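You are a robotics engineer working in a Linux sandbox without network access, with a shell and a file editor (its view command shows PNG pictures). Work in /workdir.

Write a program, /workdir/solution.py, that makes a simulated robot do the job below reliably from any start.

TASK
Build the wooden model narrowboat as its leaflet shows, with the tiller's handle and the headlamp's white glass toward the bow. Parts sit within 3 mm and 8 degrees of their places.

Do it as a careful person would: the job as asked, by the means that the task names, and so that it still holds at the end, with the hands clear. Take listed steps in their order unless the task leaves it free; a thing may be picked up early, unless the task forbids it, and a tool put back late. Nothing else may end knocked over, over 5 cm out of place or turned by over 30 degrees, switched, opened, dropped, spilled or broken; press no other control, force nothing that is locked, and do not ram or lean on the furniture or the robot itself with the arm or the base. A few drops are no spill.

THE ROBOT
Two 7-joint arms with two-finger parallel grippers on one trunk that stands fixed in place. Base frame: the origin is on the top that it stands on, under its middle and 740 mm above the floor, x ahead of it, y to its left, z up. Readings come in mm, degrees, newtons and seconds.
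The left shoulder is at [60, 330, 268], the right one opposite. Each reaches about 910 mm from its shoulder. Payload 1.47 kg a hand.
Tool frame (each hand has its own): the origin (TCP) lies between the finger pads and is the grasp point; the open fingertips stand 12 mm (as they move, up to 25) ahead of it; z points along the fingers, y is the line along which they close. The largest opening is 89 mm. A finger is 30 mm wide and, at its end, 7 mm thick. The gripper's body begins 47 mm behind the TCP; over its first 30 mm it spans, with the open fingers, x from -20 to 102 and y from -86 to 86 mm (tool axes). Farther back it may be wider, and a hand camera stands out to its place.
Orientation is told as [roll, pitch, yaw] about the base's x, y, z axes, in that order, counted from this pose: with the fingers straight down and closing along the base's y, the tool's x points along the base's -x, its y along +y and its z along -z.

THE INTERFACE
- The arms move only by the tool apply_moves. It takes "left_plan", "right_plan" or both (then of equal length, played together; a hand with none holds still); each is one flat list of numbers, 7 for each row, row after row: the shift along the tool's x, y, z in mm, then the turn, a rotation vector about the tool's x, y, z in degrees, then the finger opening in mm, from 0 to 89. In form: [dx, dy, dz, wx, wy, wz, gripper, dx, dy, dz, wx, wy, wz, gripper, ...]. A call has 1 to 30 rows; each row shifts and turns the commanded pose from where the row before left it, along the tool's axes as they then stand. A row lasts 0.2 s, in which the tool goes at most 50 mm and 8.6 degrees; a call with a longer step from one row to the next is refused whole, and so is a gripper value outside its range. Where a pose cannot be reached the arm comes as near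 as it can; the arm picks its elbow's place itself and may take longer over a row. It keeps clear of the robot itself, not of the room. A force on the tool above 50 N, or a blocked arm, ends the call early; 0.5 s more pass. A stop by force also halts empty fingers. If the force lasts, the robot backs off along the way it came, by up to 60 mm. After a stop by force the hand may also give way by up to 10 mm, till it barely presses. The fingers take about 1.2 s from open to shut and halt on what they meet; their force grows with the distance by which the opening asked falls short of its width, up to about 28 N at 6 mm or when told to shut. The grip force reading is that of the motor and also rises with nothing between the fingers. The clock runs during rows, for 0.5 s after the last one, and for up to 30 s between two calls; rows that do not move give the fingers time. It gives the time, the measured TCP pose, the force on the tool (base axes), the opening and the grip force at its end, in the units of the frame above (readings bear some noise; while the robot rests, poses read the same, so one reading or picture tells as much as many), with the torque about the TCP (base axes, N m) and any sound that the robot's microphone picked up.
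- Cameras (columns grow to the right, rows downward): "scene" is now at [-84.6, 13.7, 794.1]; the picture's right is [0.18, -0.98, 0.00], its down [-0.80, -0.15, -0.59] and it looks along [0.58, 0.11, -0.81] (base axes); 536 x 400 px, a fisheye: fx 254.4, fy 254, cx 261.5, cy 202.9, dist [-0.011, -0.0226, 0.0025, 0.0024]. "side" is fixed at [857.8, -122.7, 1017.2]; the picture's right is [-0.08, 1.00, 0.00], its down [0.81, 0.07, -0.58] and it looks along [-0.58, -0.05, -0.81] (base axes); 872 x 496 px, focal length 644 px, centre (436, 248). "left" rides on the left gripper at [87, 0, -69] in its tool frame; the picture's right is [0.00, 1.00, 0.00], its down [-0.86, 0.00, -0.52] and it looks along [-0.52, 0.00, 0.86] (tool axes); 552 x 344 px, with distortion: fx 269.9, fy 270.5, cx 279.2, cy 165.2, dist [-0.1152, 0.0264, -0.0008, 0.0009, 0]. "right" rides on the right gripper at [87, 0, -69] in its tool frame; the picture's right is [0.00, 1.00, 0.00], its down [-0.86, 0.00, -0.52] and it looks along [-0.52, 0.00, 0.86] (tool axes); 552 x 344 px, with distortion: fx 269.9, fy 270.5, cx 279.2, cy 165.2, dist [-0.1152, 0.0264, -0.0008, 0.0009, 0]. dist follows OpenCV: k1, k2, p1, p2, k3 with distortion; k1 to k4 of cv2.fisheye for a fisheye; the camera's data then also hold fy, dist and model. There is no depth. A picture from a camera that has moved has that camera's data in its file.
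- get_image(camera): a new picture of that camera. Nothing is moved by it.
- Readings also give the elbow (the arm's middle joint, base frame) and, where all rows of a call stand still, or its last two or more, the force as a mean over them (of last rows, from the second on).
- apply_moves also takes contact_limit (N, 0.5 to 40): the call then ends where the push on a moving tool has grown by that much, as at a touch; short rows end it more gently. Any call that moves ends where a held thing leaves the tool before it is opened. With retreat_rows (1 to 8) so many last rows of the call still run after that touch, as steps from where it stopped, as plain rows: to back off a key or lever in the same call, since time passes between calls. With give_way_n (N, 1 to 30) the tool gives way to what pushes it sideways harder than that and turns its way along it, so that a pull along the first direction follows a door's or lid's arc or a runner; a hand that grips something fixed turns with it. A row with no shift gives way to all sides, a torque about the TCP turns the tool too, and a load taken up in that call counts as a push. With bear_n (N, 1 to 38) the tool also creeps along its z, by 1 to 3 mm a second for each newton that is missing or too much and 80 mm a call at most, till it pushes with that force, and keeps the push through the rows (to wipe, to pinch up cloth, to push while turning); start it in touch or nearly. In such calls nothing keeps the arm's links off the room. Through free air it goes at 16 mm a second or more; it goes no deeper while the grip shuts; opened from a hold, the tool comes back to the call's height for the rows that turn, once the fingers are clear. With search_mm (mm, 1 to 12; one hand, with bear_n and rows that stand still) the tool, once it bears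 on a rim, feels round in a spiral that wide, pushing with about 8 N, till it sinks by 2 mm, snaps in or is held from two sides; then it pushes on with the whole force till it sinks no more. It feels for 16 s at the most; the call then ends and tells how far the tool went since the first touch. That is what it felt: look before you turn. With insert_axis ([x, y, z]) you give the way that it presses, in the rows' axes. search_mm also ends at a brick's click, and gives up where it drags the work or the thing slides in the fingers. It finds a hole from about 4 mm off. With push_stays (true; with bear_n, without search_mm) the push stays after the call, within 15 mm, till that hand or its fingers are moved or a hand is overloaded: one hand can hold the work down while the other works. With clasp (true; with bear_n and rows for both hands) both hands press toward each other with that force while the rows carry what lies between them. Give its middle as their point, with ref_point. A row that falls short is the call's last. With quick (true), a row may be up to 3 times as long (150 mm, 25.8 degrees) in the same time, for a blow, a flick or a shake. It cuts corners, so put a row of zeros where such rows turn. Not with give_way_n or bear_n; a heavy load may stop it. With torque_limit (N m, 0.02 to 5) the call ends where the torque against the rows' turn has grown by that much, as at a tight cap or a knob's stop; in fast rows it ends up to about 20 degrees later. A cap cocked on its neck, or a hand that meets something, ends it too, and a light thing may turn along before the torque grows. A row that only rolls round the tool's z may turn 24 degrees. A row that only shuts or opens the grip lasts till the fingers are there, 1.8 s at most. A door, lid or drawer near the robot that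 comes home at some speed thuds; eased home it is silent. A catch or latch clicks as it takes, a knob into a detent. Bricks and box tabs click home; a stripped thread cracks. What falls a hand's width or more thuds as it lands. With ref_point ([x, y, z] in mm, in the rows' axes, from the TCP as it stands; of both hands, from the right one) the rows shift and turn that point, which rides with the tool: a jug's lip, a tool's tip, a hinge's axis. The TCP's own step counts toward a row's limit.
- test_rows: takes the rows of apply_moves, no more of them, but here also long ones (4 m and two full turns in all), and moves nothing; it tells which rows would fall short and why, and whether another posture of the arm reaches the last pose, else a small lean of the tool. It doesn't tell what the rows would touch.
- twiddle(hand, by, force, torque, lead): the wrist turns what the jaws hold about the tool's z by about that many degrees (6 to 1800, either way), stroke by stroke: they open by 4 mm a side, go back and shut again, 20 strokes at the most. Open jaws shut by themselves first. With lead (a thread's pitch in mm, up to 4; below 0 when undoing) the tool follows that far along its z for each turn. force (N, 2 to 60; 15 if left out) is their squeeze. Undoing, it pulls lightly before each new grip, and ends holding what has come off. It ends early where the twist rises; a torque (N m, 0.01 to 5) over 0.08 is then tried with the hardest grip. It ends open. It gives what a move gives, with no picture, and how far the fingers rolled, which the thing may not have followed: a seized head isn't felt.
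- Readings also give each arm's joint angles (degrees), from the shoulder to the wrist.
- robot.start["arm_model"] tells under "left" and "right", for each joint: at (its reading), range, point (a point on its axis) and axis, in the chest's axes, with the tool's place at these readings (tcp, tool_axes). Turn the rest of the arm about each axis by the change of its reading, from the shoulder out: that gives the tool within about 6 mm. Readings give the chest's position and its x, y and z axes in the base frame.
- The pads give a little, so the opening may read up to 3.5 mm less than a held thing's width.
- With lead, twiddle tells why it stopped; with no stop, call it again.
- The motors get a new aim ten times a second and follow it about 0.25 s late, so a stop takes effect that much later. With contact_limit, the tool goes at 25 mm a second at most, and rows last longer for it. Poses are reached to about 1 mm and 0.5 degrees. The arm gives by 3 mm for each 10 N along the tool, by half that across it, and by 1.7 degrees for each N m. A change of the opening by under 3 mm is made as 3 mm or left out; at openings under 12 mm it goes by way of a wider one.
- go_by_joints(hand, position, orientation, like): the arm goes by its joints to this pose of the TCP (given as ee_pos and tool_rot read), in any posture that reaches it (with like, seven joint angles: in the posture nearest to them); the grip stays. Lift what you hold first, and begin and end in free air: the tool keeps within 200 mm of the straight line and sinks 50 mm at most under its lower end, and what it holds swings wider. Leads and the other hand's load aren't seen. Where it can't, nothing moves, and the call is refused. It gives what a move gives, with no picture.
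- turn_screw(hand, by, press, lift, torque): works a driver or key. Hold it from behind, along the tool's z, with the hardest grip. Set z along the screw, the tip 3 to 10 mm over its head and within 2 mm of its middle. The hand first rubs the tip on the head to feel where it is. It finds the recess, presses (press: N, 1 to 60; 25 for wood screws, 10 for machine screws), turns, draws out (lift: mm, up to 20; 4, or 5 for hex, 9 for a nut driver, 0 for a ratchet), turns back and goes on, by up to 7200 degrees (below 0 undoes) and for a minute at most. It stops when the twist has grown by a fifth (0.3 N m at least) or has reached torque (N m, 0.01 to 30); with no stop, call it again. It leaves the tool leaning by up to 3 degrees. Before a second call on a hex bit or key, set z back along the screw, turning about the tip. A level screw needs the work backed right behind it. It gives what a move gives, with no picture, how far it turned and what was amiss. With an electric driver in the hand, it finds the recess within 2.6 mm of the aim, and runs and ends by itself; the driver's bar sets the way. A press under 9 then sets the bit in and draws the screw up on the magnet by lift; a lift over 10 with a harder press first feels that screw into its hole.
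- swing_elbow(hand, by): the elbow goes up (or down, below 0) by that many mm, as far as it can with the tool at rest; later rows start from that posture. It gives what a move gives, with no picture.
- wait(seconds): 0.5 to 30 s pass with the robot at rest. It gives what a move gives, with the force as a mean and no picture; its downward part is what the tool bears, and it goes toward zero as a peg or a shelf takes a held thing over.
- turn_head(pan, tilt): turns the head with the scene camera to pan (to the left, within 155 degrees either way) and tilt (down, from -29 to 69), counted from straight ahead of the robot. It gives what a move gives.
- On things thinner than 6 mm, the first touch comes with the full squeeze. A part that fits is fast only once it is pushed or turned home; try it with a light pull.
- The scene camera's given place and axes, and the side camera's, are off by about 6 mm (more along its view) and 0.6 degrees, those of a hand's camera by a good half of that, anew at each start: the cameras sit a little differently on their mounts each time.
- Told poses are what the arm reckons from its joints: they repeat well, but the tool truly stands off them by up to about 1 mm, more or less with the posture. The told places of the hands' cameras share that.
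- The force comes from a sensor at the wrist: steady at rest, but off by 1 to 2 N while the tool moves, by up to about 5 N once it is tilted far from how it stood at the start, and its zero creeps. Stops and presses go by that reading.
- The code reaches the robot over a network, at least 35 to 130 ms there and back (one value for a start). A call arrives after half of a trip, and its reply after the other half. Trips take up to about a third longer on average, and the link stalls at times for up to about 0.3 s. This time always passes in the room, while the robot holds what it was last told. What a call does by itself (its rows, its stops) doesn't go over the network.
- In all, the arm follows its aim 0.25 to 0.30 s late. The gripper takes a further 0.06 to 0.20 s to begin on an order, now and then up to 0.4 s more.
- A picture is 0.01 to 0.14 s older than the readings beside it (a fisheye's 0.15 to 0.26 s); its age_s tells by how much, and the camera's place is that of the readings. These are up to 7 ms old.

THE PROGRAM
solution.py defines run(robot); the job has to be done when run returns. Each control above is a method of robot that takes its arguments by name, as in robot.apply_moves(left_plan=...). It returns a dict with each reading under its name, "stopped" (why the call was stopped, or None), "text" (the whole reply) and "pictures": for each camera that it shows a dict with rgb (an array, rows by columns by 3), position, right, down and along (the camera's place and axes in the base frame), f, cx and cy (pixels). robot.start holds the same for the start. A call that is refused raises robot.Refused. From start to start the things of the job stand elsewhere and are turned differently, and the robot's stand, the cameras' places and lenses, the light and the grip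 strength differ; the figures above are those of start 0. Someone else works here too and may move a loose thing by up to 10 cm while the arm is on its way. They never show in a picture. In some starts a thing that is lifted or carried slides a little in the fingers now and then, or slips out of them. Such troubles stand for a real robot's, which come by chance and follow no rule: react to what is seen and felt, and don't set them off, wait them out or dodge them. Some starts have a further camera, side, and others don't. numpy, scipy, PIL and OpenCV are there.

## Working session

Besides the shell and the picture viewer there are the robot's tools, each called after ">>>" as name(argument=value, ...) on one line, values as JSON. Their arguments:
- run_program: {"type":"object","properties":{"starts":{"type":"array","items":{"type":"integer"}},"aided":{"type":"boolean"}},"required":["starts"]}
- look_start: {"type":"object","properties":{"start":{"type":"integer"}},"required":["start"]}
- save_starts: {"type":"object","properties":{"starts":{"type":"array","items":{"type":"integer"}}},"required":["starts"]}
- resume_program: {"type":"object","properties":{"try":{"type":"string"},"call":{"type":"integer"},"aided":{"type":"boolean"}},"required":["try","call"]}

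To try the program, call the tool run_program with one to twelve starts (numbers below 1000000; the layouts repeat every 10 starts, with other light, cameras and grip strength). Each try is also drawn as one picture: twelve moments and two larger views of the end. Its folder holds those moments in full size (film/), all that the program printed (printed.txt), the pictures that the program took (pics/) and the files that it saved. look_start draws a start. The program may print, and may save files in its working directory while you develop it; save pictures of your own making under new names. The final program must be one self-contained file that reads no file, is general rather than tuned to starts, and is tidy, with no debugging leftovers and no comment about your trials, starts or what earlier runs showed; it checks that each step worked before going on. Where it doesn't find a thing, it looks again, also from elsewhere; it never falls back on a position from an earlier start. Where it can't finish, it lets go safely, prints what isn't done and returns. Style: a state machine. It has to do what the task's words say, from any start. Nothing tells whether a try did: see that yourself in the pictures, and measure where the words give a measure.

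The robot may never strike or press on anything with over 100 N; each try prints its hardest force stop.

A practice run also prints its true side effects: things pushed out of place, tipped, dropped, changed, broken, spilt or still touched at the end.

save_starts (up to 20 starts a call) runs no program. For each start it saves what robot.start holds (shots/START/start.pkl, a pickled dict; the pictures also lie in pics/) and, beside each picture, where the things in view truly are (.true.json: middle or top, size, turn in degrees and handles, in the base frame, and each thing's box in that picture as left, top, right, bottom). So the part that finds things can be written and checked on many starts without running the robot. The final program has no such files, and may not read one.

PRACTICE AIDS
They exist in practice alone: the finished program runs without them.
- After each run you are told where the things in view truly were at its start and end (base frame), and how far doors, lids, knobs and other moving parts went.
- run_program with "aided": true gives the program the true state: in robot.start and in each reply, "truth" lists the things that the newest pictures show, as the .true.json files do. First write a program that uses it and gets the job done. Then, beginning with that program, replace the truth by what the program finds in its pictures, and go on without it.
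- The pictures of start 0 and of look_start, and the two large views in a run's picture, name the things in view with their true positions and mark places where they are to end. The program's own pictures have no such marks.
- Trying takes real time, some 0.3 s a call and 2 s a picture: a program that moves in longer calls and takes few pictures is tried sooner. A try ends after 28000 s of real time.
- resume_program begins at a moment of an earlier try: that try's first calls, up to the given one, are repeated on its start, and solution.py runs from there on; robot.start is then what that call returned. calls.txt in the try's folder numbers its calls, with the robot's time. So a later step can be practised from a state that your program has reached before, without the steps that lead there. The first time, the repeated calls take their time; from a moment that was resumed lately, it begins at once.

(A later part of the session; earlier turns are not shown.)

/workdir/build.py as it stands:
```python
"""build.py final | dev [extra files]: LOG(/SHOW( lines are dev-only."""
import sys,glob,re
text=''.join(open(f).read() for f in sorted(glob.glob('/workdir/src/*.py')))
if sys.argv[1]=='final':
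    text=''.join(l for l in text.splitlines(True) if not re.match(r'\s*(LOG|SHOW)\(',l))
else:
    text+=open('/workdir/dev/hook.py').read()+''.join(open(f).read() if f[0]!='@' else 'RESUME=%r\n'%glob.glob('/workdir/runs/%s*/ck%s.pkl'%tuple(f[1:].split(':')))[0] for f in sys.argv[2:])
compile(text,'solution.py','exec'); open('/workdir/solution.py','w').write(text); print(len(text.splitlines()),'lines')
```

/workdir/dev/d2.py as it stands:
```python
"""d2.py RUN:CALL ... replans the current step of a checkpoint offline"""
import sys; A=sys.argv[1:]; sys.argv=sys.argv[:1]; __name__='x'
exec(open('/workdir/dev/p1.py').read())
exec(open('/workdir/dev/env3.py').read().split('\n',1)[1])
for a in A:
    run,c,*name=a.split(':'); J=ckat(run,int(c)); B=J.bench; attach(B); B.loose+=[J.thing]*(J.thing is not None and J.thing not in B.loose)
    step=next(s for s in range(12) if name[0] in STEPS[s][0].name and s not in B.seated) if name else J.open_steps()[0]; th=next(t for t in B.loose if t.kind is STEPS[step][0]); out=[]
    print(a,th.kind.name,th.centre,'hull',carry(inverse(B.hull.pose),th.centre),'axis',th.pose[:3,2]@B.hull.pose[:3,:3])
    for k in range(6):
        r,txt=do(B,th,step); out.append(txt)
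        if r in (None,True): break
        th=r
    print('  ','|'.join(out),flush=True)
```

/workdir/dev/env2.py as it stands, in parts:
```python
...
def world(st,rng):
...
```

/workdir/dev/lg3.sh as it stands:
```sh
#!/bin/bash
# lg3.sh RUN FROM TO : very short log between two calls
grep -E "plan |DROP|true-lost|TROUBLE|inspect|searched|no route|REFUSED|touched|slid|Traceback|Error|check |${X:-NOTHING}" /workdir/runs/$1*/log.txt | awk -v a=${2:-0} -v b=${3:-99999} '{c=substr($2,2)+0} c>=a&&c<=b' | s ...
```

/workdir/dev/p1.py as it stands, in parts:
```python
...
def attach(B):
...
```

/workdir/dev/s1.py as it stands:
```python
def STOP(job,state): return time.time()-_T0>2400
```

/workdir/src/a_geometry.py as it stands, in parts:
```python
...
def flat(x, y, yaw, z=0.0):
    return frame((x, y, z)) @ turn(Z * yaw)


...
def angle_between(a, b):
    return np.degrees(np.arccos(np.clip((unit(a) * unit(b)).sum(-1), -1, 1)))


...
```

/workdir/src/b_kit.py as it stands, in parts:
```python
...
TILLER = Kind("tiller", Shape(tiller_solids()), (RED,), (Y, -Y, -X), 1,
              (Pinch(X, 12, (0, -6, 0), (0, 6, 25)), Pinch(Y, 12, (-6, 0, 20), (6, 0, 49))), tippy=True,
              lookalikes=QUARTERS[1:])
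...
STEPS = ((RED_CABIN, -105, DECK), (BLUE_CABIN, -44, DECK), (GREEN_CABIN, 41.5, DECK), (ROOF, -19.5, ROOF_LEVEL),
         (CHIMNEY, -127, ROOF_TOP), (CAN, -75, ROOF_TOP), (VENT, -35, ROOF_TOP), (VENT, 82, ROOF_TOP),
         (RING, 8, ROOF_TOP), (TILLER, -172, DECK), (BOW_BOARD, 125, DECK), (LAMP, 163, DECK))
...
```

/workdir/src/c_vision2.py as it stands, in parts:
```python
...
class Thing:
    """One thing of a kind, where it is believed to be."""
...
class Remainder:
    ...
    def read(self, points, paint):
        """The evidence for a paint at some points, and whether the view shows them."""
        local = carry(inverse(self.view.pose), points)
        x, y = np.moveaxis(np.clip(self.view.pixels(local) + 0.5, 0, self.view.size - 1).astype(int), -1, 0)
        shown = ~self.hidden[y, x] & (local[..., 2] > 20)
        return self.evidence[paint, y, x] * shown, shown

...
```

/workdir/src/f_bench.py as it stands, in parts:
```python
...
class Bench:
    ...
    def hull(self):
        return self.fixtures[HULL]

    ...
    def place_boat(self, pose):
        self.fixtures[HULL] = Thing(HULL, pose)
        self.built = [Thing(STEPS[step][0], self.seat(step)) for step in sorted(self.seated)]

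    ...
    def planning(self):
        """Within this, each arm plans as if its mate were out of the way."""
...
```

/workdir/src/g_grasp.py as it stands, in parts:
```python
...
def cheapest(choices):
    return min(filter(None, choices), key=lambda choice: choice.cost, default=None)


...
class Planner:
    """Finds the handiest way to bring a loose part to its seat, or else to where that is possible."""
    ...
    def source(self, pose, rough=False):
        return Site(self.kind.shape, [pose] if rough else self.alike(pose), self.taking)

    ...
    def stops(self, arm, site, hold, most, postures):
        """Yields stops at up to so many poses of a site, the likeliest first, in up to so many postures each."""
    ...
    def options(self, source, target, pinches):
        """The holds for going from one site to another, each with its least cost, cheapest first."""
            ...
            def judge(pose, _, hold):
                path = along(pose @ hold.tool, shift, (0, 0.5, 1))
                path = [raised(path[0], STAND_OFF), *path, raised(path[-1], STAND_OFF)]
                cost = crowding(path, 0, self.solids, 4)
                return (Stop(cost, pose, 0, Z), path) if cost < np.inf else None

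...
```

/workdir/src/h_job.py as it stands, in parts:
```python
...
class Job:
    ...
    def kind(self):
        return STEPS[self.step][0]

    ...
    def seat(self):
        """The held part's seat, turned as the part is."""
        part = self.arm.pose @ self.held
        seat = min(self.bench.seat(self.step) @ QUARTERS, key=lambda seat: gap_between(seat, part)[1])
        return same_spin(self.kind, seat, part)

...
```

```bash
cd /workdir && echo 'def STOP(job,state): return time.time()-_T0>4500' > dev/s1.py && python build.py dev dev/s1.py && cat dev/p1.py && cat dev/env3.py
```

```text
2710 lines
"""offline planning: p1.py SEED LAYOUTS... (env JIG=mm moves parts at random, ONLY=kind)"""
exec(open('/workdir/dev/env2.py').read())
def LOG(*a):
    if os.environ.get('V'): print('   LOG',*a)
SHOW=LOG
class Refused(Exception): pass
def attach(B):
    B.robot.Refused=Refused; B.legs=0
    def put(arm,j):
        T=arm.chain.forward(j)[0][0]; r=arm.readings; h=arm.hand
        r[h+'_joint angles']=np.array(j); r[h+'_ee_pos']=T[:3,3]; r[h+'_tool_rot']=Rotation.from_matrix(T[:3,:3]@FINGERS_DOWN).as_euler('xyz',degrees=True); arm.aim=T
    def leg(arm,goal,posture): B.legs+=1; B.top=max(B.top,goal[2,3]); put(arm,posture)
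    for a in B.arms:
        def glide(steps,a=a):
            T=a.chain.forward(steps)[0]; M=a.margins(steps,B.obstacles(),a.outline); B.legs=len(steps)//10; B.top=T[:,2,3].max(); put(a,steps[-1])
            m=[inverse(p)@q for p,q in zip(T,T[1:])]; assert all(np.linalg.norm(rotvec_of(x))<8 and np.linalg.norm(x[:3,3])<14 for x in m)
            B.note_=f' n{len(steps)} h{M[:20,2].max():.0f}/{M[:,2].max():.0f}'+(f' m{M.min(0).round()}' if (M.min(0)<np.minimum(M[[0,-1]].min(0),(14,22,62))-4).any() else '')
        a._glide=glide
        a._leg=lambda g,p,a=a: leg(a,g,p); a.put=lambda j,a=a: put(a,j)
        a.put(a.chain.solve(a.park_pose,PARK_JOINTS)[0][0])
def slide(arm,goal):
    for k in (1,2,3): arm.put(arm.chain.solve(between(arm.pose,goal,k/3),arm.joints,rounds=8)[0][0])
def do(B,th,step):
    kind=th.kind; t0=time.time(); p=Planner(B,th,B.seat(step),[]).plan(); tp=time.time()-t0
    if not p: return None,f"{kind.name[:4]} NONE{th.centre[:2].round().astype(int)}^{angle_between(th.pose[:3,2],Z):.0f} {tp:.0f}s"
    if p.hold.pinch is None:
        B.loose.remove(th); d=(p.leave.pose-p.take.pose)[:3,3]*(.5 if kind.folds==ROUND else .9); th=Thing(kind,frame(d)@th.pose); B.loose.append(th)
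        return th,f"DRAG {p.arm.hand[0]}{p.cost:.0f} {angle_between(p.tool(p.take)[:3,2],-Z):.0f} {(d@B.hull.pose[:3,:3]).round()[:2]} low{carry(p.tool(p.take),hand_outline(0))[:,2].min():.1f} {tp:.0f}s"
    a=p.arm; txt=f"{kind.name[:4]}{'^%.0f'%angle_between(th.pose[:3,2],Z) if os.environ.get('DROP') else ''} {a.hand[0]}{p.cost:.0f} {angle_between((p.take.pose@p.hold.tool)[:3,2],-Z):.0f}/{angle_between((p.leave.pose@p.hold.tool)[:3,2],-Z):.0f}"+('' if p.inserted else f' DET{"R"*p.hold.pinch.rough}{p.leave.pose[:2,3].round().astype(int)}')
    B.top=0
    try: B.use(a)
    except Trouble: txt+=' NOPARK'; a.mate.put(PARK_JOINTS); B.active=a
    a.readings[a.hand+'_opening']=p.take.opening; tool=p.take.pose@p.hold.tool
    if not a.travel(frame(p.take.way*STAND_OFF)@tool,p.take.posture,B.obstacles()): txt+=' NOAPPROACH'; a.put(p.take.posture)
    slide(a,tool); B.loose.remove(th); a.readings[a.hand+'_opening']=p.hold.pinch.width; a.load=carry(inverse(p.hold.tool),kind.shape.edge[::4]); slide(a,raised(tool,LIFT))
    B.legs=0; B.top=0; tool=p.leave.pose@p.hold.tool
    if not a.travel(raised(tool,LIFT),p.leave.posture,B.obstacles()): txt+=' NOCARRY'; a.put(p.leave.posture)
    if os.environ.get('H'): txt+=B.note_
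    slide(a,tool); a.load=np.zeros((0,3)); a.readings[a.hand+'_opening']=p.leave.opening; slide(a,frame(p.leave.way*STAND_OFF)@tool)
    if time.time()-t0>4: txt+=f' {tp:.0f}+{time.time()-t0-tp:.0f}s'
    if difference(kind,p.leave.pose,B.seat(step))[1]>5 and p.inserted: txt+=' ASKEW'
    elif p.inserted: B.seated.add(step); B.place_boat(B.hull.pose); return True,txt
    P=p.leave.pose
    if np.linalg.norm(off_rest(kind,P))>9:
        t=min(kind.topples,key=lambda t:abs(t.before[2]+P[2,2])); P=kind.grounded(nudge(P,np.r_[0,0,0,rotvec_of(swing(P[:3,:3]@(-Z if kind is ROOF else -X),-Z))],kind.shape.centre)); txt+='T'
    th=Thing(kind,P); B.loose.append(th); return th,txt
def jiggle(B,th,rng,d):
    B.loose.remove(th)
    for _ in range(100):
        P=th.kind.grounded(nudge(th.pose,np.r_[rng.uniform(-d,d,2)*.7,0,0,0,rng.uniform(0,360)],th.kind.shape.centre))
        if th.kind is BOW_BOARD: P=th.kind.grounded(P@turn(Y*90))
        if os.environ.get('DROP'): r=th.kind.stands[rng.integers(len(th.kind.stands))]; P=th.kind.grounded(flat(*P[:2,3],rng.uniform(0,360))@r)
        u=Thing(th.kind,P)
        if clearance(B.obstacles()+TRUNK,carry(P,th.kind.shape.edge),table=-np.inf).min()>8 and u.centre[0]>-20: break
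    else: u=th
    B.loose.append(u); return u
if __name__=='__main__':
  for st in map(int,sys.argv[2:]):
    rng=np.random.default_rng(int(sys.argv[1])*100+st); B=world(10+st,rng); attach(B); out=[]
    for step,(kind,x,z) in enumerate(STEPS):
        th=next(t for t in B.loose if t.kind is kind)
        if os.environ.get('JIG'): th=jiggle(B,th,rng,float(os.environ['JIG']))
        for k in range(4):
            if kind.name[:3] not in os.environ.get('ONLY',kind.name): r=None; break
            r,txt=do(B,th,step); out.append(txt)
            if r in (None,True): break
            th=r
        if r is not True: B.loose.remove(th); B.seated.add(step); B.place_boat(B.hull.pose)
    print(st,'|'.join(out),flush=True)
exec(open('/workdir/dev/env.py').read())
import json,types,re
from PIL import Image
class Rb:
    Refused=Exception
def ck(run,n=None):
    d=glob.glob(f'/workdir/runs/{run}*')[0]
    if n is None: n=min(int(re.findall(r'ck(\d+)',f)[0]) for f in glob.glob(d+'/ck*.pkl'))
    K={k.name:k for k in PARTS+FIXTURES}
    class U(pickle.Unpickler):
        def persistent_load(s,p): return Rb() if p[0]=='robot' else K[p[1]] if p[0]=='kind' else State[p[1]] if p[0]=='state' else globals()[p[1]]
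    return U(open(f'{d}/ck{n}.pkl','rb')).load()[0]
def LOG(*a): pass
SHOW=LOG
def picnames(run):
    return sorted((f[:-4] for f in glob.glob(f'/workdir/runs/{run}*/pics/*.png') if re.search(r'_(left|right).png',f) and '/000_' not in f and os.path.exists(f[:-4]+'.json')),key=lambda n:int(os.path.basename(n).split("_")[0]))
def load(name,job,opening=89):
    p=json.load(open(name+'.json')); p['rgb']=np.array(Image.open(name+'.png').convert('RGB'))
    arm=job.bench.arms[name.endswith('right')]
    return View(p,job.bench.cameras[arm],opening)
def truth(layout):
    T=[]
    for f in glob.glob(f'/workdir/shots/{layout}/pics/*.true.json')+glob.glob(f'/workdir/shots/{10+layout}/pics/*.true.json'):
        for t in json.load(open(f))['things']:
            t.pop('box',None)
            if t not in T: T.append(t)
    return T
def before(run,c,n):
    d=glob.glob(f'/workdir/runs/{run}*')[0]; c-=sum(1 for l in open(d+'/log.txt') if 'REFUSED' in l and int(l.split()[1][1:])<=c)
    k=sum(1 for l in open(d+'/calls.txt') if 'get_image' in l and int(l.split()[0])<=c)
    return picnames(run)[max(k-n,0):k]
def ckat(run,c):
    d=glob.glob(f'/workdir/runs/{run}*')[0]; ns=sorted(int(re.findall(r'ck(\d+)',f)[0]) for f in glob.glob(d+'/ck*.pkl'))
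    return ck(run,max([n for n in ns if n<=c] or ns[:1]))
def show(V,things,pad=45,scale=4):
    ims=[]
    for v in V:
        im=draw(v,[(t.kind.shape,t.pose) for t in things],scale,False)[::-1,::-1]; c=v.pixels(carry(inverse(v.pose),things[0].centre)); a=np.clip(c-pad,0,v.size-2*pad).astype(int)*scale
        ims.append(im[a[1]:a[1]+2*pad*scale,a[0]:a[0]+2*pad*scale][::-1,::-1])
    return np.hstack(ims)
```

>>> run_program(starts=[65,77,83,86], aided=true)

```text
start 65: the program ran to its end; ended at 1214 s after 726 calls; force stops 0; side effects: none; picture: runs/029_start65/film.png
truly, at the start (base frame, mm): model hull middle [245.0, 113.0, 26.0], turned -93.0 degrees; red cabin middle [405.0, 516.0, 21.0], turned 45.0 degrees; blue cabin middle [354.0, 367.0, 17.0], turned -3.0 degrees; green cabin middle [204.0, 464.0, 21.0], turned -147.0 degrees; cabin roof middle [379.0, 137.0, 21.0], turned -87.0 degrees; model chimney middle [438.0, -181.0, 7.0], turned -54.0 degrees; model water can middle [84.0, -128.0, 10.0], turned 81.0 degrees; mushroom vent middle [24.0, 81.0, 12.0], turned -145.0 degrees; mushroom vent middle [497.0, -288.0, 12.0], turned 9.0 degrees; model life ring middle [241.0, -182.0, 21.0], turned -177.0 degrees; model tiller middle [522.0, -153.0, 6.0], turned 47.0 degrees; bow board middle [255.0, -303.0, 32.0], turned -90.0 degrees; model headlamp middle [384.0, -52.0, 18.0], turned -93.0 degrees; model boat leaflet middle [528.0, 140.0, 133.0], turned -89.0 degrees; peg board middle [290.0, -225.0, 8.0], turned -90.0 degrees; roof rest middle [379.0, 137.0, 6.0], turned -87.0 degrees
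truly, at the end (base frame, mm): model hull middle [245.0, 113.0, 26.0], turned -93.0 degrees; red cabin middle [252.0, 218.0, 63.0], turned 87.0 degrees; blue cabin middle [248.0, 157.0, 59.0], turned -93.0 degrees; green cabin middle [244.0, 72.0, 63.0], turned 87.0 degrees; cabin roof middle [247.0, 133.0, 85.0], turned -93.0 degrees; model chimney middle [253.0, 240.0, 98.0], turned 65.0 degrees; model water can middle [250.0, 188.0, 93.0], turned -117.0 degrees; mushroom vent middle [248.0, 148.0, 88.0], turned -166.0 degrees; mushroom vent middle [242.0, 31.0, 88.0], turned 99.0 degrees; model life ring middle [246.0, 105.0, 89.0], turned 161.0 degrees; model tiller middle [254.0, 275.0, 63.0], turned -93.0 degrees; bow board middle [239.0, -12.0, 58.0], turned -93.0 degrees; model headlamp middle [237.0, -49.0, 51.0], turned -93.0 degrees
The narrowboat is built.

start 77: the program ran to its end; ended at 1401 s after 808 calls; force stops 0; side effects: none; picture: runs/029_start77/film.png
truly, at the start (base frame, mm): model hull middle [224.0, 27.0, 26.0], turned -93.0 degrees; red cabin middle [462.0, 328.0, 21.0], turned -78.0 degrees; blue cabin middle [465.0, 478.0, 17.0], turned -59.0 degrees; green cabin middle [207.0, 373.0, 21.0], turned 109.0 degrees; cabin roof middle [367.0, 62.0, 21.0], turned -92.0 degrees; model chimney middle [403.0, -146.0, 7.0], turned -126.0 degrees; model water can middle [296.0, -140.0, 10.0], turned 101.0 degrees; mushroom vent middle [494.0, -330.0, 12.0], turned 108.0 degrees; mushroom vent middle [87.0, -160.0, 12.0], turned -63.0 degrees; model life ring middle [396.0, -466.0, 5.0], turned -127.0 degrees; model tiller middle [390.0, -258.0, 6.0], turned 129.0 degrees; bow board middle [229.0, -441.0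, 32.0], turned -86.0 degrees; model headlamp middle [475.0, -215.0, 18.0], turned 39.0 degrees; model boat leaflet middle [534.0, 34.0, 133.0], turned -92.0 degrees; roof rest middle [367.0, 62.0, 6.0], turned -92.0 degrees; peg board middle [259.0, -360.0, 8.0], turned -86.0 degrees
truly, at the end (base frame, mm): model hull middle [224.0, 27.0, 26.0], turned -93.0 degrees; red cabin middle [231.0, 132.0, 63.0], turned 87.0 degrees; blue cabin middle [227.0, 70.0, 59.0], turned -93.0 degrees; green cabin middle [222.0, -15.0, 63.0], turned -93.0 degrees; cabin roof middle [226.0, 47.0, 85.0], turned -93.0 degrees; model chimney middle [232.0, 154.0, 98.0], turned -174.0 degrees; model water can middle [229.0, 102.0, 93.0], turned -112.0 degrees; mushroom vent middle [220.0, -54.0, 88.0], turned 168.0 degrees; mushroom vent middle [226.0, 62.0, 88.0], turned -35.0 degrees; model life ring middle [224.0, 19.0, 89.0], turned -41.0 degrees; model tiller middle [233.0, 188.0, 63.0], turned -93.0 degrees; bow board middle [217.0, -98.0, 58.0], turned 87.0 degrees; model headlamp middle [215.0, -135.0, 51.0], turned -94.0 degrees
Setback in GRASP: the fingers met something at the green cabin
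The narrowboat is built.

start 83: the program ran to its end; ended at 1359 s after 812 calls; force stops 0; side effects: none; picture: runs/029_start83/film.png
truly, at the start (base frame, mm): model hull middle [245.0, 16.0, 26.0], turned -90.0 degrees; red cabin middle [104.0, 174.0, 21.0], turned -101.0 degrees; blue cabin middle [394.0, 355.0, 17.0], turned 5.0 degrees; green cabin middle [518.0, 343.0, 21.0], turned -83.0 degrees; cabin roof middle [357.0, 16.0, 21.0], turned -85.0 degrees; model chimney middle [126.0, 91.0, 7.0], turned -35.0 degrees; model water can middle [459.0, -222.0, 10.0], turned -149.0 degrees; mushroom vent middle [421.0, -265.0, 12.0], turned -6.0 degrees; mushroom vent middle [388.0, -147.0, 12.0], turned 55.0 degrees; model life ring middle [182.0, -284.0, 5.0], turned -169.0 degrees; model tiller middle [348.0, -187.0, 6.0], turned -154.0 degrees; bow board middle [255.0, -403.0, 32.0], turned -90.0 degrees; model headlamp middle [83.0, -133.0, 18.0], turned 80.0 degrees; model boat leaflet middle [526.0, 38.0, 133.0], turned -92.0 degrees; peg board middle [290.0, -325.0, 8.0], turned -90.0 degrees; roof rest middle [357.0, 16.0, 6.0], turned -85.0 degrees
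truly, at the end (base frame, mm): model hull middle [245.0, 16.0, 26.0], turned -90.0 degrees; red cabin middle [244.0, 121.0, 63.0], turned 90.0 degrees; blue cabin middle [245.0, 61.0, 59.0], turned -90.0 degrees; green cabin middle [245.0, -25.0, 63.0], turned 90.0 degrees; cabin roof middle [245.0, 36.0, 85.0], turned -90.0 degrees; model chimney middle [244.0, 143.0, 98.0], turned 53.0 degrees; model water can middle [244.0, 91.0, 93.0], turned -38.0 degrees; mushroom vent middle [244.0, 51.0, 88.0], turned -1.0 degrees; mushroom vent middle [245.0, -66.0, 88.0], turned -135.0 degrees; model life ring middle [246.0, 8.0, 89.0], turned -156.0 degrees; model tiller middle [244.0, 177.0, 63.0], turned -90.0 degrees; bow board middle [245.0, -109.0, 58.0], turned -90.0 degrees; model headlamp middle [246.0, -146.0, 51.0], turned -90.0 degrees
Setback in GRASP: a move of the left hand ended early: stopped in row 5 (left hand): the held thing left the tool; the commanded pose is now the measured one
Setback in CARRY: the right arm was stopped on its way: stopped in row 6 (right hand): the held thing left the tool; the commanded pose is now the measured one
The narrowboat is built.

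start 86: the program ran to its end; ended at 1346 s after 769 calls; force stops 0; side effects: none; picture: runs/029_start86/film.png
truly, at the start (base frame, mm): model hull middle [255.0, -70.0, 26.0], turned -90.0 degrees; red cabin middle [124.0, 88.0, 21.0], turned -46.0 degrees; blue cabin middle [224.0, 403.0, 17.0], turned -101.0 degrees; green cabin middle [275.0, 256.0, 21.0], turned -36.0 degrees; cabin roof middle [369.0, -33.0, 21.0], turned -92.0 degrees; model chimney middle [411.0, -426.0, 7.0], turned 66.0 degrees; model water can middle [523.0, -311.0, 10.0], turned -152.0 degrees; mushroom vent middle [477.0, -459.0, 12.0], turned -146.0 degrees; mushroom vent middle [45.0, -476.0, 12.0], turned 81.0 degrees; model life ring middle [367.0, -444.0, 15.0], turned 85.0 degrees; model tiller middle [403.0, -288.0, 6.0], turned 81.0 degrees; bow board middle [255.0, -503.0, 32.0], turned -90.0 degrees; model headlamp middle [172.0, -461.0, 18.0], turned -152.0 degrees; model boat leaflet middle [531.0, -22.0, 133.0], turned -90.0 degrees; roof rest middle [369.0, -33.0, 6.0], turned -92.0 degrees; peg board middle [290.0, -425.0, 8.0], turned -90.0 degrees
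truly, at the end (base frame, mm): model hull middle [255.0, -70.0, 26.0], turned -90.0 degrees; red cabin middle [255.0, 35.0, 63.0], turned -90.0 degrees; blue cabin middle [255.0, -26.0, 59.0], turned 90.0 degrees; green cabin middle [255.0, -111.0, 63.0], turned -90.0 degrees; cabin roof middle [254.0, -50.0, 85.0], turned -90.0 degrees; model chimney middle [255.0, 58.0, 98.0], turned -27.0 degrees; model water can middle [254.0, 6.0, 93.0], turned -35.0 degrees; mushroom vent middle [255.0, -34.0, 88.0], turned -81.0 degrees; mushroom vent middle [254.0, -151.0, 88.0], turned -167.0 degrees; model life ring middle [254.0, -77.0, 89.0], turned -150.0 degrees; model tiller middle [255.0, 91.0, 63.0], turned -91.0 degrees; bow board middle [255.0, -195.0, 58.0], turned 90.0 degrees; model headlamp middle [255.0, -232.0, 51.0], turned -90.0 degrees
The narrowboat is built.
```

```bash
cd /workdir && ls runs/029_start83 | grep -v -E "^(o[0-9]|ck)" ; cat runs/029_start83/printed.txt | cut -c1-200; for s in 65 77 83 86; do echo == $s; W=120 dev/lg3.sh 029_start$s | grep -v -E "check|inspect" | head -30; done
```

```text
calls.txt
film
film.png
log.txt
pics
printed.txt
solution.py
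Setback in GRASP: a move of the left hand ended early: stopped in row 5 (left hand): the held thing left the tool; the commanded pose is now the measured one
Setback in CARRY: the right arm was stopped on its way: stopped in row 6 (right hand): the held thing left the tool; the commanded pose is now the measured one
The narrowboat is built.
== 65
c207 plan red cabin@[405 516 20]t0m0.9 left 34 seat 56 15 14
c254 plan blue cabin@[353 367 16]t1m0.8 left 20 seat 56 0.0 0.0
c285 plan green cabin@[203 463 20]t1m0.9 left 38 seat 56 15 14
c329 plan roof@[379 138 20]t0m0.6 left 22 seat 58 0.0 0.0
c361 plan chimney@[437 -181 8.6]t89m0.6 left 63 seat 13 0.0 89
c392 held 0.3 [-2.0 -0.0 0.0] [0.0 -0.1 0.0] slid
c402 plan can@[85 -128 11]t93m0.7 left 90 seat 20 15 76
c437 plan vent@[23 81 11]t3m0.8 right 78 seat 20 45 45
c476 plan vent@[496 -287 12]t1m0.9 right 43 seat 20 0.0 0.0
c515 plan ring@[242 -182 21]t0m0.7 right 63 seat 33 15 14
c545 plan tiller@[521 -152 7.2]t90m0.7 right 103 detour 12 0.0 0.0
c567 plan tiller@[464 -179 8.3]t91m0.0 right 72 seat 12 60 29
c632 plan bow board@[255 -302 31]t0m0.7 left 40 seat 51 0.0 0.4
c668 searched [0.0 -0.7 0.5] [-0.5 0.4 1.1]
c673 plan headlamp@[384 -52 19]t0m0.8 left 19 seat 15 0.0 0.2
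== 77
c204 plan red cabin@[462 327 20]t0m0.9 left 28 seat 56 15 14
c239 held 0.5 [-1.5 -0.3 7.6] [0.1 0.0 0.2] slid
c254 plan blue cabin@[466 477 16]t0m0.9 left 12 seat 56 0.0 0.0
c284 held 0.8 [-0.1 -0.2 5.0] [0.1 0.1 0.1] slid
c295 plan green cabin@[207 372 20]t0m0.9 right 53 seat 56 30 29
c312 touched (9.1 0.3)
c312 TROUBLE fingers met something at green cabin
c318 true-lost green [207 373 21] hull [-346 -39 22] tilt 0 yaw 109
c321 plan green cabin@[206 373 21]t0m0.9 right 55 seat 56 45 45
c366 plan roof@[367 61 20]t0m0.8 right 26 seat 58 0.0 0.0
c401 plan chimney@[402 -145 7.9]t89m0.7 right 66 seat 13 0.0 90
c455 plan can@[295 -139 10]t92m0.7 left 89 seat 20 15 76
c499 plan vent@[87 -161 11]t1m0.9 left 41 seat 20 0.0 0.0
c529 plan vent@[494 -329 12]t1m0.9 right 45 seat 20 0.0 0.1
c572 plan ring@[395 -465 5.3]t0m0.8 right 64 seat 33 15 14
c611 plan tiller@[389 -257 6.6]t90m0.7 right 108 detour 12 0.0 0.0
c636 plan tiller@[450 -344 6.7]t90m0.0 left 79 seat 12 60 29
c684 plan bow board@[229 -440 31]t1m0.8 right 62 seat 51 15 14
c727 plan headlamp@[475 -213 19]t0m0.8 right 37 seat 15 15 15
== 83
c113 REFUSED go_by_joints it found no way there; nothing moved left [73 54 -0.0 57 13 82 -139] [69 42 -16 70 1.0 76 -88]
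c114 REFUSED go_by_joints it found no way there; nothing moved left [73 54 -0.0 57 13 82 -139] [69 42 -16 70 1.0 76 -88]
c202 true-lost red [104 174 21] hull [-158 -139 20] tilt 0 yaw -101
c255 plan red cabin@[103 173 22]t0m0.8 right 31 seat 56 0.0 0.0
c284 held 0.1 [0.0 0.2 11] [0.2 -1.1 0.4] slid
c287 held 0.7 [0.0 0.1 12] [-0.2 1.3 -0.4] slid
c299 plan blue cabin@[392 354 17]t1m0.8 left 22 seat 56 0.0 0.0
c339 searched [-1.8 0.8 -0.2] [0.0 -0.1 0.8]
c343 plan green cabin@[517 341 21]t1m0.8 left 12 seat 56 0.0 0.1
c387 searched [-1.8 -0.1 -0.3] [0.3 0.8 1.5]
c391 plan roof@[356 16 20]t0m0.8 left 23 seat 58 0.0 0.1
c403 TROUBLE a move left hand ended early: stopped in row 5 (left hand): left tool
c410 true-lost ro[359 17 21] hull [0.4 114 20] tilt 0 yaw -85
c410 true-lost rorest [357 16 6.0] hull [1.4 112 5.4] tilt 0 yaw -85
c413 plan roof@[358 18 20]t0m0.8 left 20 seat 58 0.0 0.1
c433 held 0.7 [-0.0 -0.5 3.5] [0.3 0.5 0.1] slid
c444 plan chimney@[125 91 8.1]t90m0.6 left 69 seat 13 0.0 90
c482 plan can@[459 -220 10]t91m0.6 right 77 seat 20 15 76
c525 plan vent@[421 -264 11]t1m0.9 left 45 seat 20 0.0 0.0
c565 plan vent@[415 -227 8.5]t59m0.9 left 54 seat 20 0.0 59
c600 plan ring@[182 -283 4.9]t3m0.7 left 77 seat 33 15 15
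c630 plan tiller@[348 -186 6.4]t90m0.7 right 117 seat 12 0.0 90
c652 TROUBLE right arm was stopped on its way: stopped in row 6 (right hand): left tool
c659 true-lost tiller [418 -182 5.0] hull [199 170 4.5] tilt 64 yaw 122
c675 plan tiller@[416 -181 6.5]t64m0.6 right 58 seat 12 45 19
c713 plan bow board@[255 -402 31]t0m0.8 left 48 seat 51 15 14
c754 plan headlamp@[84 -131 18]t1m0.8 left 20 seat 15 0.0 0.1
== 86
c205 true-lost red [124 88 21] hull [-158 -130 20] tilt 0 yaw -46
c263 plan red cabin@[125 88 21]t0m0.8 right 33 seat 56 30 29
c299 plan blue cabin@[224 402 17]t1m0.9 right 18 seat 56 15 15
c335 plan green cabin@[276 256 21]t1m0.8 right 13 seat 56 0.0 0.0
c371 plan roof@[368 -33 20]t0m0.8 right 24 seat 58 0.0 0.0
c404 plan chimney@[417 -501 7.8]t89m0.6 right 68 seat 13 0.0 90
c445 plan can@[523 -310 10]t93m0.6 right 76 seat 20 15 76
c493 plan vent@[477 -458 11]t2m0.9 right 40 seat 20 0.0 0.0
c532 plan vent@[45 -475 11]t3m0.9 right 63 seat 20 30 30
c572 plan ring@[366 -444 15]t47m0.8 right 65 seat 33 0.0 49
c604 plan tiller@[403 -287 6.8]t90m0.7 right 106 detour 12 0.0 0.0
c627 plan tiller@[465 -344 8.4]t90m0.0 right 71 seat 12 60 30
c656 held 0.0 [1.5 0.0 2.6] [-0.0 -0.1 0.0] slid
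c668 plan bow board@[254 -502 31]t0m0.7 right 46 seat 51 15 15
c708 plan headlamp@[170 -461 19]t0m0.7 right 33 seat 15 30 30
```

View /workdir/runs/029_start83/film.png

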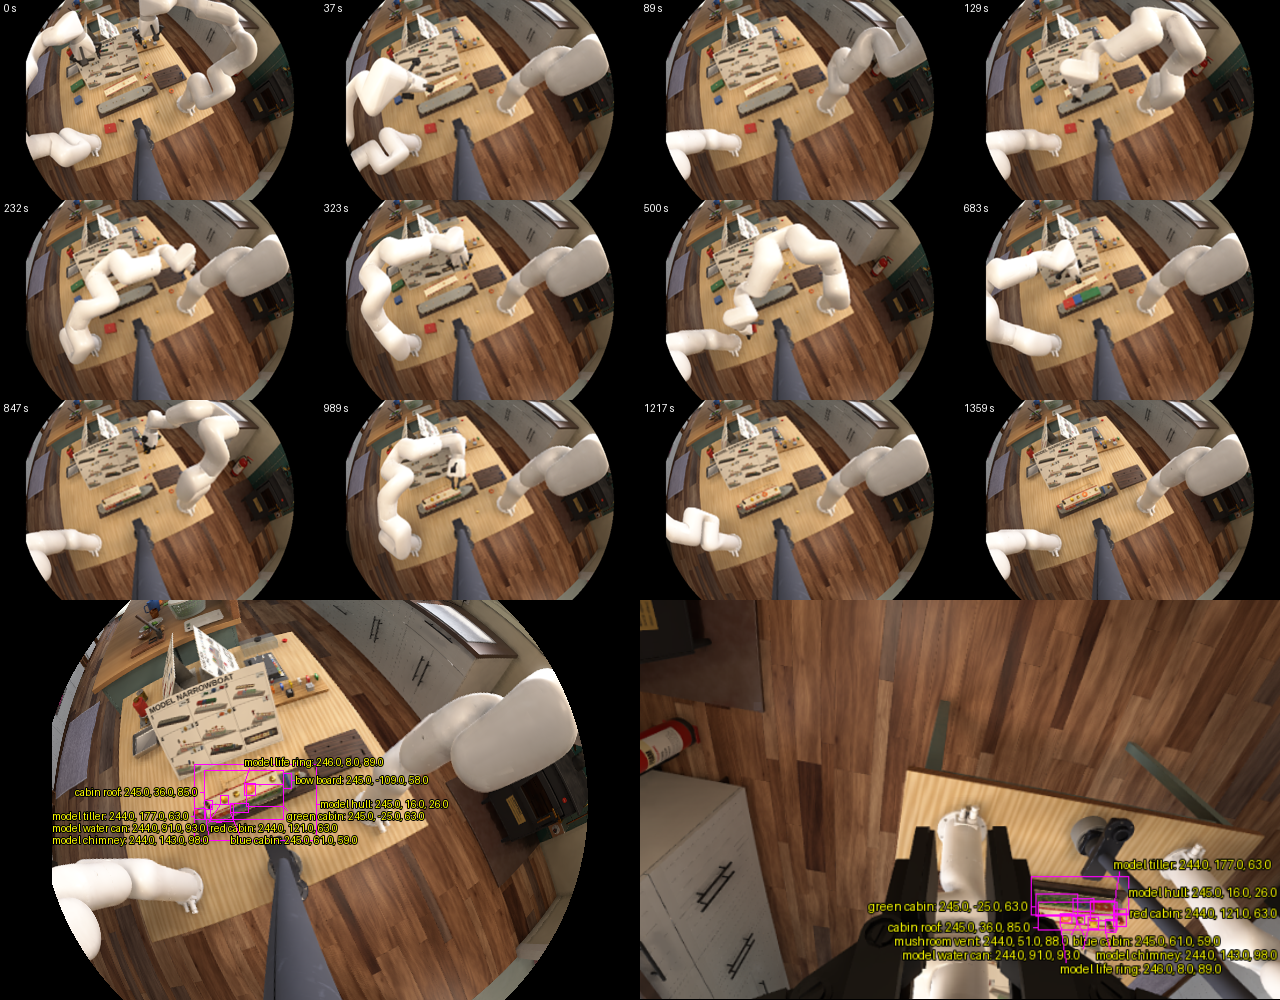

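```bash
cd /workdir; (time DROP=1 REST=2 timeout 500 python dev/p4.py 0,1,2 til) 2>&1 | tail -8 & (time DROP=1 timeout 500 python dev/d2.py 028_start80:1080:till) 2>&1 | tail -6; wait
```

```text
028_start80:1080:till tiller [ 434.63 -367.18   17.81] hull [340.54 150.61  18.03] axis [-0.95  0.3   0.01]
   till^89 r1069 45/45 DET[ 474 -438] 23+0s|till^90 r1040 0/0 DET[ 485 -421] 22+0s|till^90 r1053 0/0 DET[314 175] 29+2s|till^90 r1026 0/0 DET[422 259] 16+0s|till^90 r1020 0/0 DET[400 271] 16+0s|till^90 r1030 0/0 DET[304 178] 20+0s

real	2m11.295s
user	2m7.727s
sys	0m1.260s
0 till^90 r1069 0/0 DETR[ 485 -402] 20+1s|till^90 r1036 0/0 DET[331 208] 20+2s|till^90 r1028 0/0 DET[349 218] 17+0s|till^90 r1031 0/0 DET[323 101] 17+0s|till^90 r1025 0/0 DET[408 250] 18+0s|till^90 r1022 0/0 DET[398 251] 17+0s|till^90 r1034 0/0 DET[418 254] 20+0s
1 till^90 l144 30/60 18+8s ASKEW|till^0 r29 0/0
2 till^90 r149 0/0 DET[ 472 -439] 16+0s|till^90 r96 60/30 6+1s ASKEW|till^0 r12 0/0

real	3m9.196s
user	3m0.614s
sys	0m4.457s
```

```bash
cd /workdir && cat dev/env2.py && cat > dev/d3.py <<'E'
import sys; A=sys.argv[1:]; sys.argv=sys.argv[:1]; __name__='x'
exec(open('/workdir/dev/p1.py').read())
for st in range(10):
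    rng=np.random.default_rng(st); B=world(10+st,rng); attach(B); step=9; kind=TILLER
    for s in range(step+1): B.loose.remove(t0:=next(t for t in B.loose if t.kind is STEPS[s][0]))
    B.seated=set(range(step)); B.place_boat(B.hull.pose)
    th=Thing(kind,flat(450,-350,0)@kind.stands[2]); B.loose.append(th)
    P=Planner(B,th,B.seat(step),[])
    out=[]
    with B.planning():
        for n,site in enumerate(P.sockets):
            ops=P.options(P.source(P.pose),site,kind.pinches); ok=set()
            for c,h in ops:
                tool=site.poses[0]@h.tool; tag=f"{angle_between(tool[:3,2],-Z):.0f}{'+-'[int(h.tool[1,1]>0)]}"
                if site.judge(0,h):
                    ok.add(tag+''.join(a.hand[0] for a in B.arms if cheapest(P.stops(a,site,h,2,1))))
            out.append(f"{n*90}:{len(ops)} {sorted(ok)} re{(P.reseating(site).cost if n and P.reseating(site) else -1):.0f}")
    print(st,B.seat(step)[:2,3].round(),*out)
E
python dev/d3.py
```

```text
exec(open('/workdir/dev/env.py').read())
NAME={'model hull':HULL,'red cabin':RED_CABIN,'blue cabin':BLUE_CABIN,'green cabin':GREEN_CABIN,'cabin roof':ROOF,'model chimney':CHIMNEY,'model water can':CAN,'mushroom vent':VENT,'model life ring':RING,'model tiller':TILLER,'bow board':BOW_BOARD,'model headlamp':LAMP,'model boat leaflet':LEAFLET,'peg board':PEG_BOARD}
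class Rb: pass
def world(st,rng):
    start=pickle.load(open(f'/workdir/shots/{st}/start.pkl','rb')); rb=Rb(); rb.start=start; B=Bench(rb); T=[]
    for s in pickle.load(open(glob.glob(f'/workdir/runs/00[78]_start{st}/survey.pkl')[0],'rb')):
        T+=[t for t in s['truth'] if t not in T]
    for t in T:
        k=NAME.get(t['name']); c=np.array(t['centre'])
        if not k: continue
        R=turn(Z*t['yaw'])
        if t['tilt']>60: 
            R=k.rests[1+(k is TILLER)]; R=turn(Z*(t['yaw']+(-90 if k is TILLER else 90)-np.degrees(np.arctan2(R[1,2],R[0,2]))))@R
        elif t['tilt']>10: R=R@turn(Y*t['tilt'])
        P=frame(c-R[:3,:3]@k.shape.centre,R[:3,:3]); P=k.grounded(P,t['foot_top_z'][0])
        if k is LEAFLET: P=flat(*c[:2],t['yaw']+90)@frame((-t['size'][1]/2,0,0))
        th=Thing(k,P)
        if k in FIXTURES: B.fixtures[k]=th
        else: B.note(th)
        if k is ROOF: B.holders=moved(roof_rest_solids(),flat(*c[:2],t['yaw']))
    return B
0 [171.  98.] 0:26 [] re-1 90:26 ['15+lr', '15-lr', '30+lr', '30-lr', '45-lr', '60-lr', '75-lr', '90-'] re-1 180:26 ['15+r', '15-r', '30+', '30-', '45-', '60-', '75-', '90-'] re21 270:26 ['15+lr', '15-lr', '30+', '30-', '45-', '60-'] re64
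1 [205. 252.] 0:26 [] re-1 90:26 ['15+lr', '15-lr', '30+lr', '30-lr', '45-lr', '60-l', '75-', '90-'] re-1 180:26 ['15+r', '15-r', '30+', '30-', '45-', '60-l', '75-', '90-l'] re29 270:26 ['15+', '15-'] re-1
2 [267.  83.] 0:26 [] re-1 90:26 ['15+lr', '15-lr', '30+lr', '30-lr', '45-lr', '60-', '60-lr', '75-', '90-'] re61 180:26 ['15+lr', '15-lr', '30+lr', '30-lr', '45-lr', '60-l', '75-', '90-'] re20 270:26 ['15+lr', '15-lr', '30+lr', '30-lr', '45-lr', '60-lr', '75-', '90-'] re60
3 [245. 188.] 0:26 [] re-1 90:26 ['15+lr', '15-lr', '30+lr', '30-lr', '45-lr', '60-lr', '75-', '90-'] re62 180:26 ['15+r', '15-r', '30+', '30+r', '30-', '30-r', '45-', '60-', '75-', '75-l', '90-l'] re23 270:26 ['15+r', '15-r', '30+r', '30-r', '45-r', '60-r', '75-r', '90-lr', '90-r'] re61
4 [256. 201.] 0:26 [] re-1 90:26 ['15+lr', '15-lr', '30+lr', '30-lr', '45-lr', '60-lr', '75-', '90-'] re64 180:26 ['15+lr', '15+r', '15-r', '30+', '30-', '45-', '60-l', '75-l', '90-l'] re23 270:26 ['15+r', '15-r', '30+r', '30-r', '45-r', '60-r', '75-', '90-lr', '90-r'] re63
5 [254. 285.] 0:26 [] re-1 90:26 ['15+lr', '15-lr', '30+lr', '30-lr', '45-l', '60-', '75-', '90-'] re111 180:26 ['15+', '15+l', '15-', '15-l', '30+l', '30-l', '45-l', '60-l', '75-l', '90-l'] re26 270:26 ['15+', '15-r', '30-'] re74
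6 [255. 102.] 0:26 [] re-1 90:26 ['15+lr', '15-lr', '30+lr', '30-lr', '45-lr', '60-', '75-', '90-'] re62 180:26 ['15+lr', '15-lr', '30+lr', '30-lr', '45-lr', '45-r', '60-', '60-l', '75-', '90-'] re20 270:26 ['15+lr', '15-lr', '30+lr', '30-lr', '45-lr', '60-l', '75-', '90-'] re60
7 [233. 199.] 0:26 [] re-1 90:26 ['15+lr', '15-lr', '30+lr', '30-lr', '45-lr', '60-lr', '75-', '90-'] re71 180:26 ['15+r', '15-r', '30+', '30-', '45-', '60-l', '75-l', '90-l'] re28 270:26 ['15+r', '15-r', '30+r', '30-r', '45-', '60-', '75-', '90-'] re65
8 [266. 361.] 0:26 [] re-1 90:26 ['15+l', '15-l', '30+l', '30-l', '45-', '60-', '60-l', '75-', '90-'] re-1 180:26 ['15+l', '15-l', '30+l', '30-l', '45-l', '60-l', '75-l', '90-l'] re56 270:26 ['15+', '15-r', '30-', '45-'] re66
9 [205. 152.] 0:26 [] re-1 90:26 ['15+lr', '15-lr', '30+lr', '30-lr', '45-lr', '60-', '75-', '90-'] re66 180:26 ['15+r', '15-r', '30+r', '30-r', '45-', '60-', '75-', '90-', '90-l'] re27 270:26 ['15+r', '15-r', '30+r', '30-r', '45-r', '60-lr', '75-', '90-r'] re65
```

```bash
cd /workdir && awk '{c=substr($2,2)+0} c>=645&&c<=700' runs/029_start83/log.txt | cut -c1-170 | head -50; cat dev/ov.py
```

```text
  768 c647 sight 0.49 [347.50 -187.18 6.16] (0.19 1.12)
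  768 c647   shown o079
  769 c648 shut 13.20 12 [0.60 0.30 0.40]
  770 c649 == CARRY tiller t=1087
  775 c652   stopped apply_moves stopped in row 6 (right hand): the held thing left the tool; the commanded pose is now the measured one
  775 c652 TROUBLE the right arm was stopped on its way: stopped in row 6 (right hand): the held thing left the tool; the commanded pose is now the measured one
  775 c652 == RECOVER tiller t=1094
  777 c655 == CHOOSE tiller t=1099
  777 c655 == SEARCH tiller t=1099
  782 c659   true-lost model tiller [418.00 -182.00 5.00] hull [199.69 170.88 4.56] tilt 64 yaw 122.00
  810 c675 inspect [418.19 -177.54 12.00] tiller 3 tiller@[416.90 -181.60 6.50]t64m0.65
  810 c675 stock (tiller@[416.90 -181.60 6.50]t64m0.65) missing ()
  810 c675 == CHOOSE tiller t=1135
  810 c675 == PLAN tiller t=1135
  811 c675 plan tiller@[416.90 -181.60 6.50]t64m0.65 right 58.93 seat 12 45.00 19.03
  811 c675 == APPROACH tiller t=1135
  815 c679 == GRASP tiller t=1148
  816 c681 sight 0.51 [417.02 -181.45 5.91] (0.22 0.86)
  816 c681   shown o080
  818 c685 sight 0.53 [416.76 -181.28 6.45] (0.62 0.14)
  818 c685   shown o081
  819 c686 shut 12.00 12 [0.20 0.50 0.10]
  820 c687 == CARRY tiller t=1157
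  832 c698 == ALIGN tiller t=1176
  833 c700   true-held [0.39 -0.17 -0.97] tool [0.16 0.39 0.97] tilt 1 0.22 yaw -89.00 -89.57
  834 c700 held 0.25 [-0.03 0.40 -0.05] [0.21 0.75 -0.15] 
  834 c700   shown o082
  834 c700 boat 0.85 291 <245.09 15.87 0.25 | 0.10 0.00 -89.59>
  834 c700   shown o083
"""ov.py RUN n n n ... -> v/a.png ; CROP=x0,y0,x1,y1 (in 3x px) W=cols"""
import sys,glob,cv2,os,numpy as np
d=glob.glob(f'/workdir/runs/{sys.argv[1]}*')[0]; ims=[]
x0,y0,x1,y1=map(int,os.environ.get('CROP','0,0,1656,1032').split(',')); cols=int(os.environ.get('W',2))
for n in sys.argv[2:]:
    f=glob.glob(f'{d}/o{int(n):03d}_*')[0]; im=cv2.imread(f)[y0:y1,x0:x1]; s=min(1,1500/cols/im.shape[1])
    im=cv2.resize(im,None,fx=s,fy=s,interpolation=cv2.INTER_AREA); cv2.putText(im,os.path.basename(f)[1:-4],(4,16),0,.55,(0,255,255),2); ims.append(im)
ims+=[0*ims[0]]*(-len(ims)%cols)
cv2.imwrite('/workdir/v/a.png',np.vstack([np.hstack(ims[k:k+cols]) for k in range(0,len(ims),cols)]))
```

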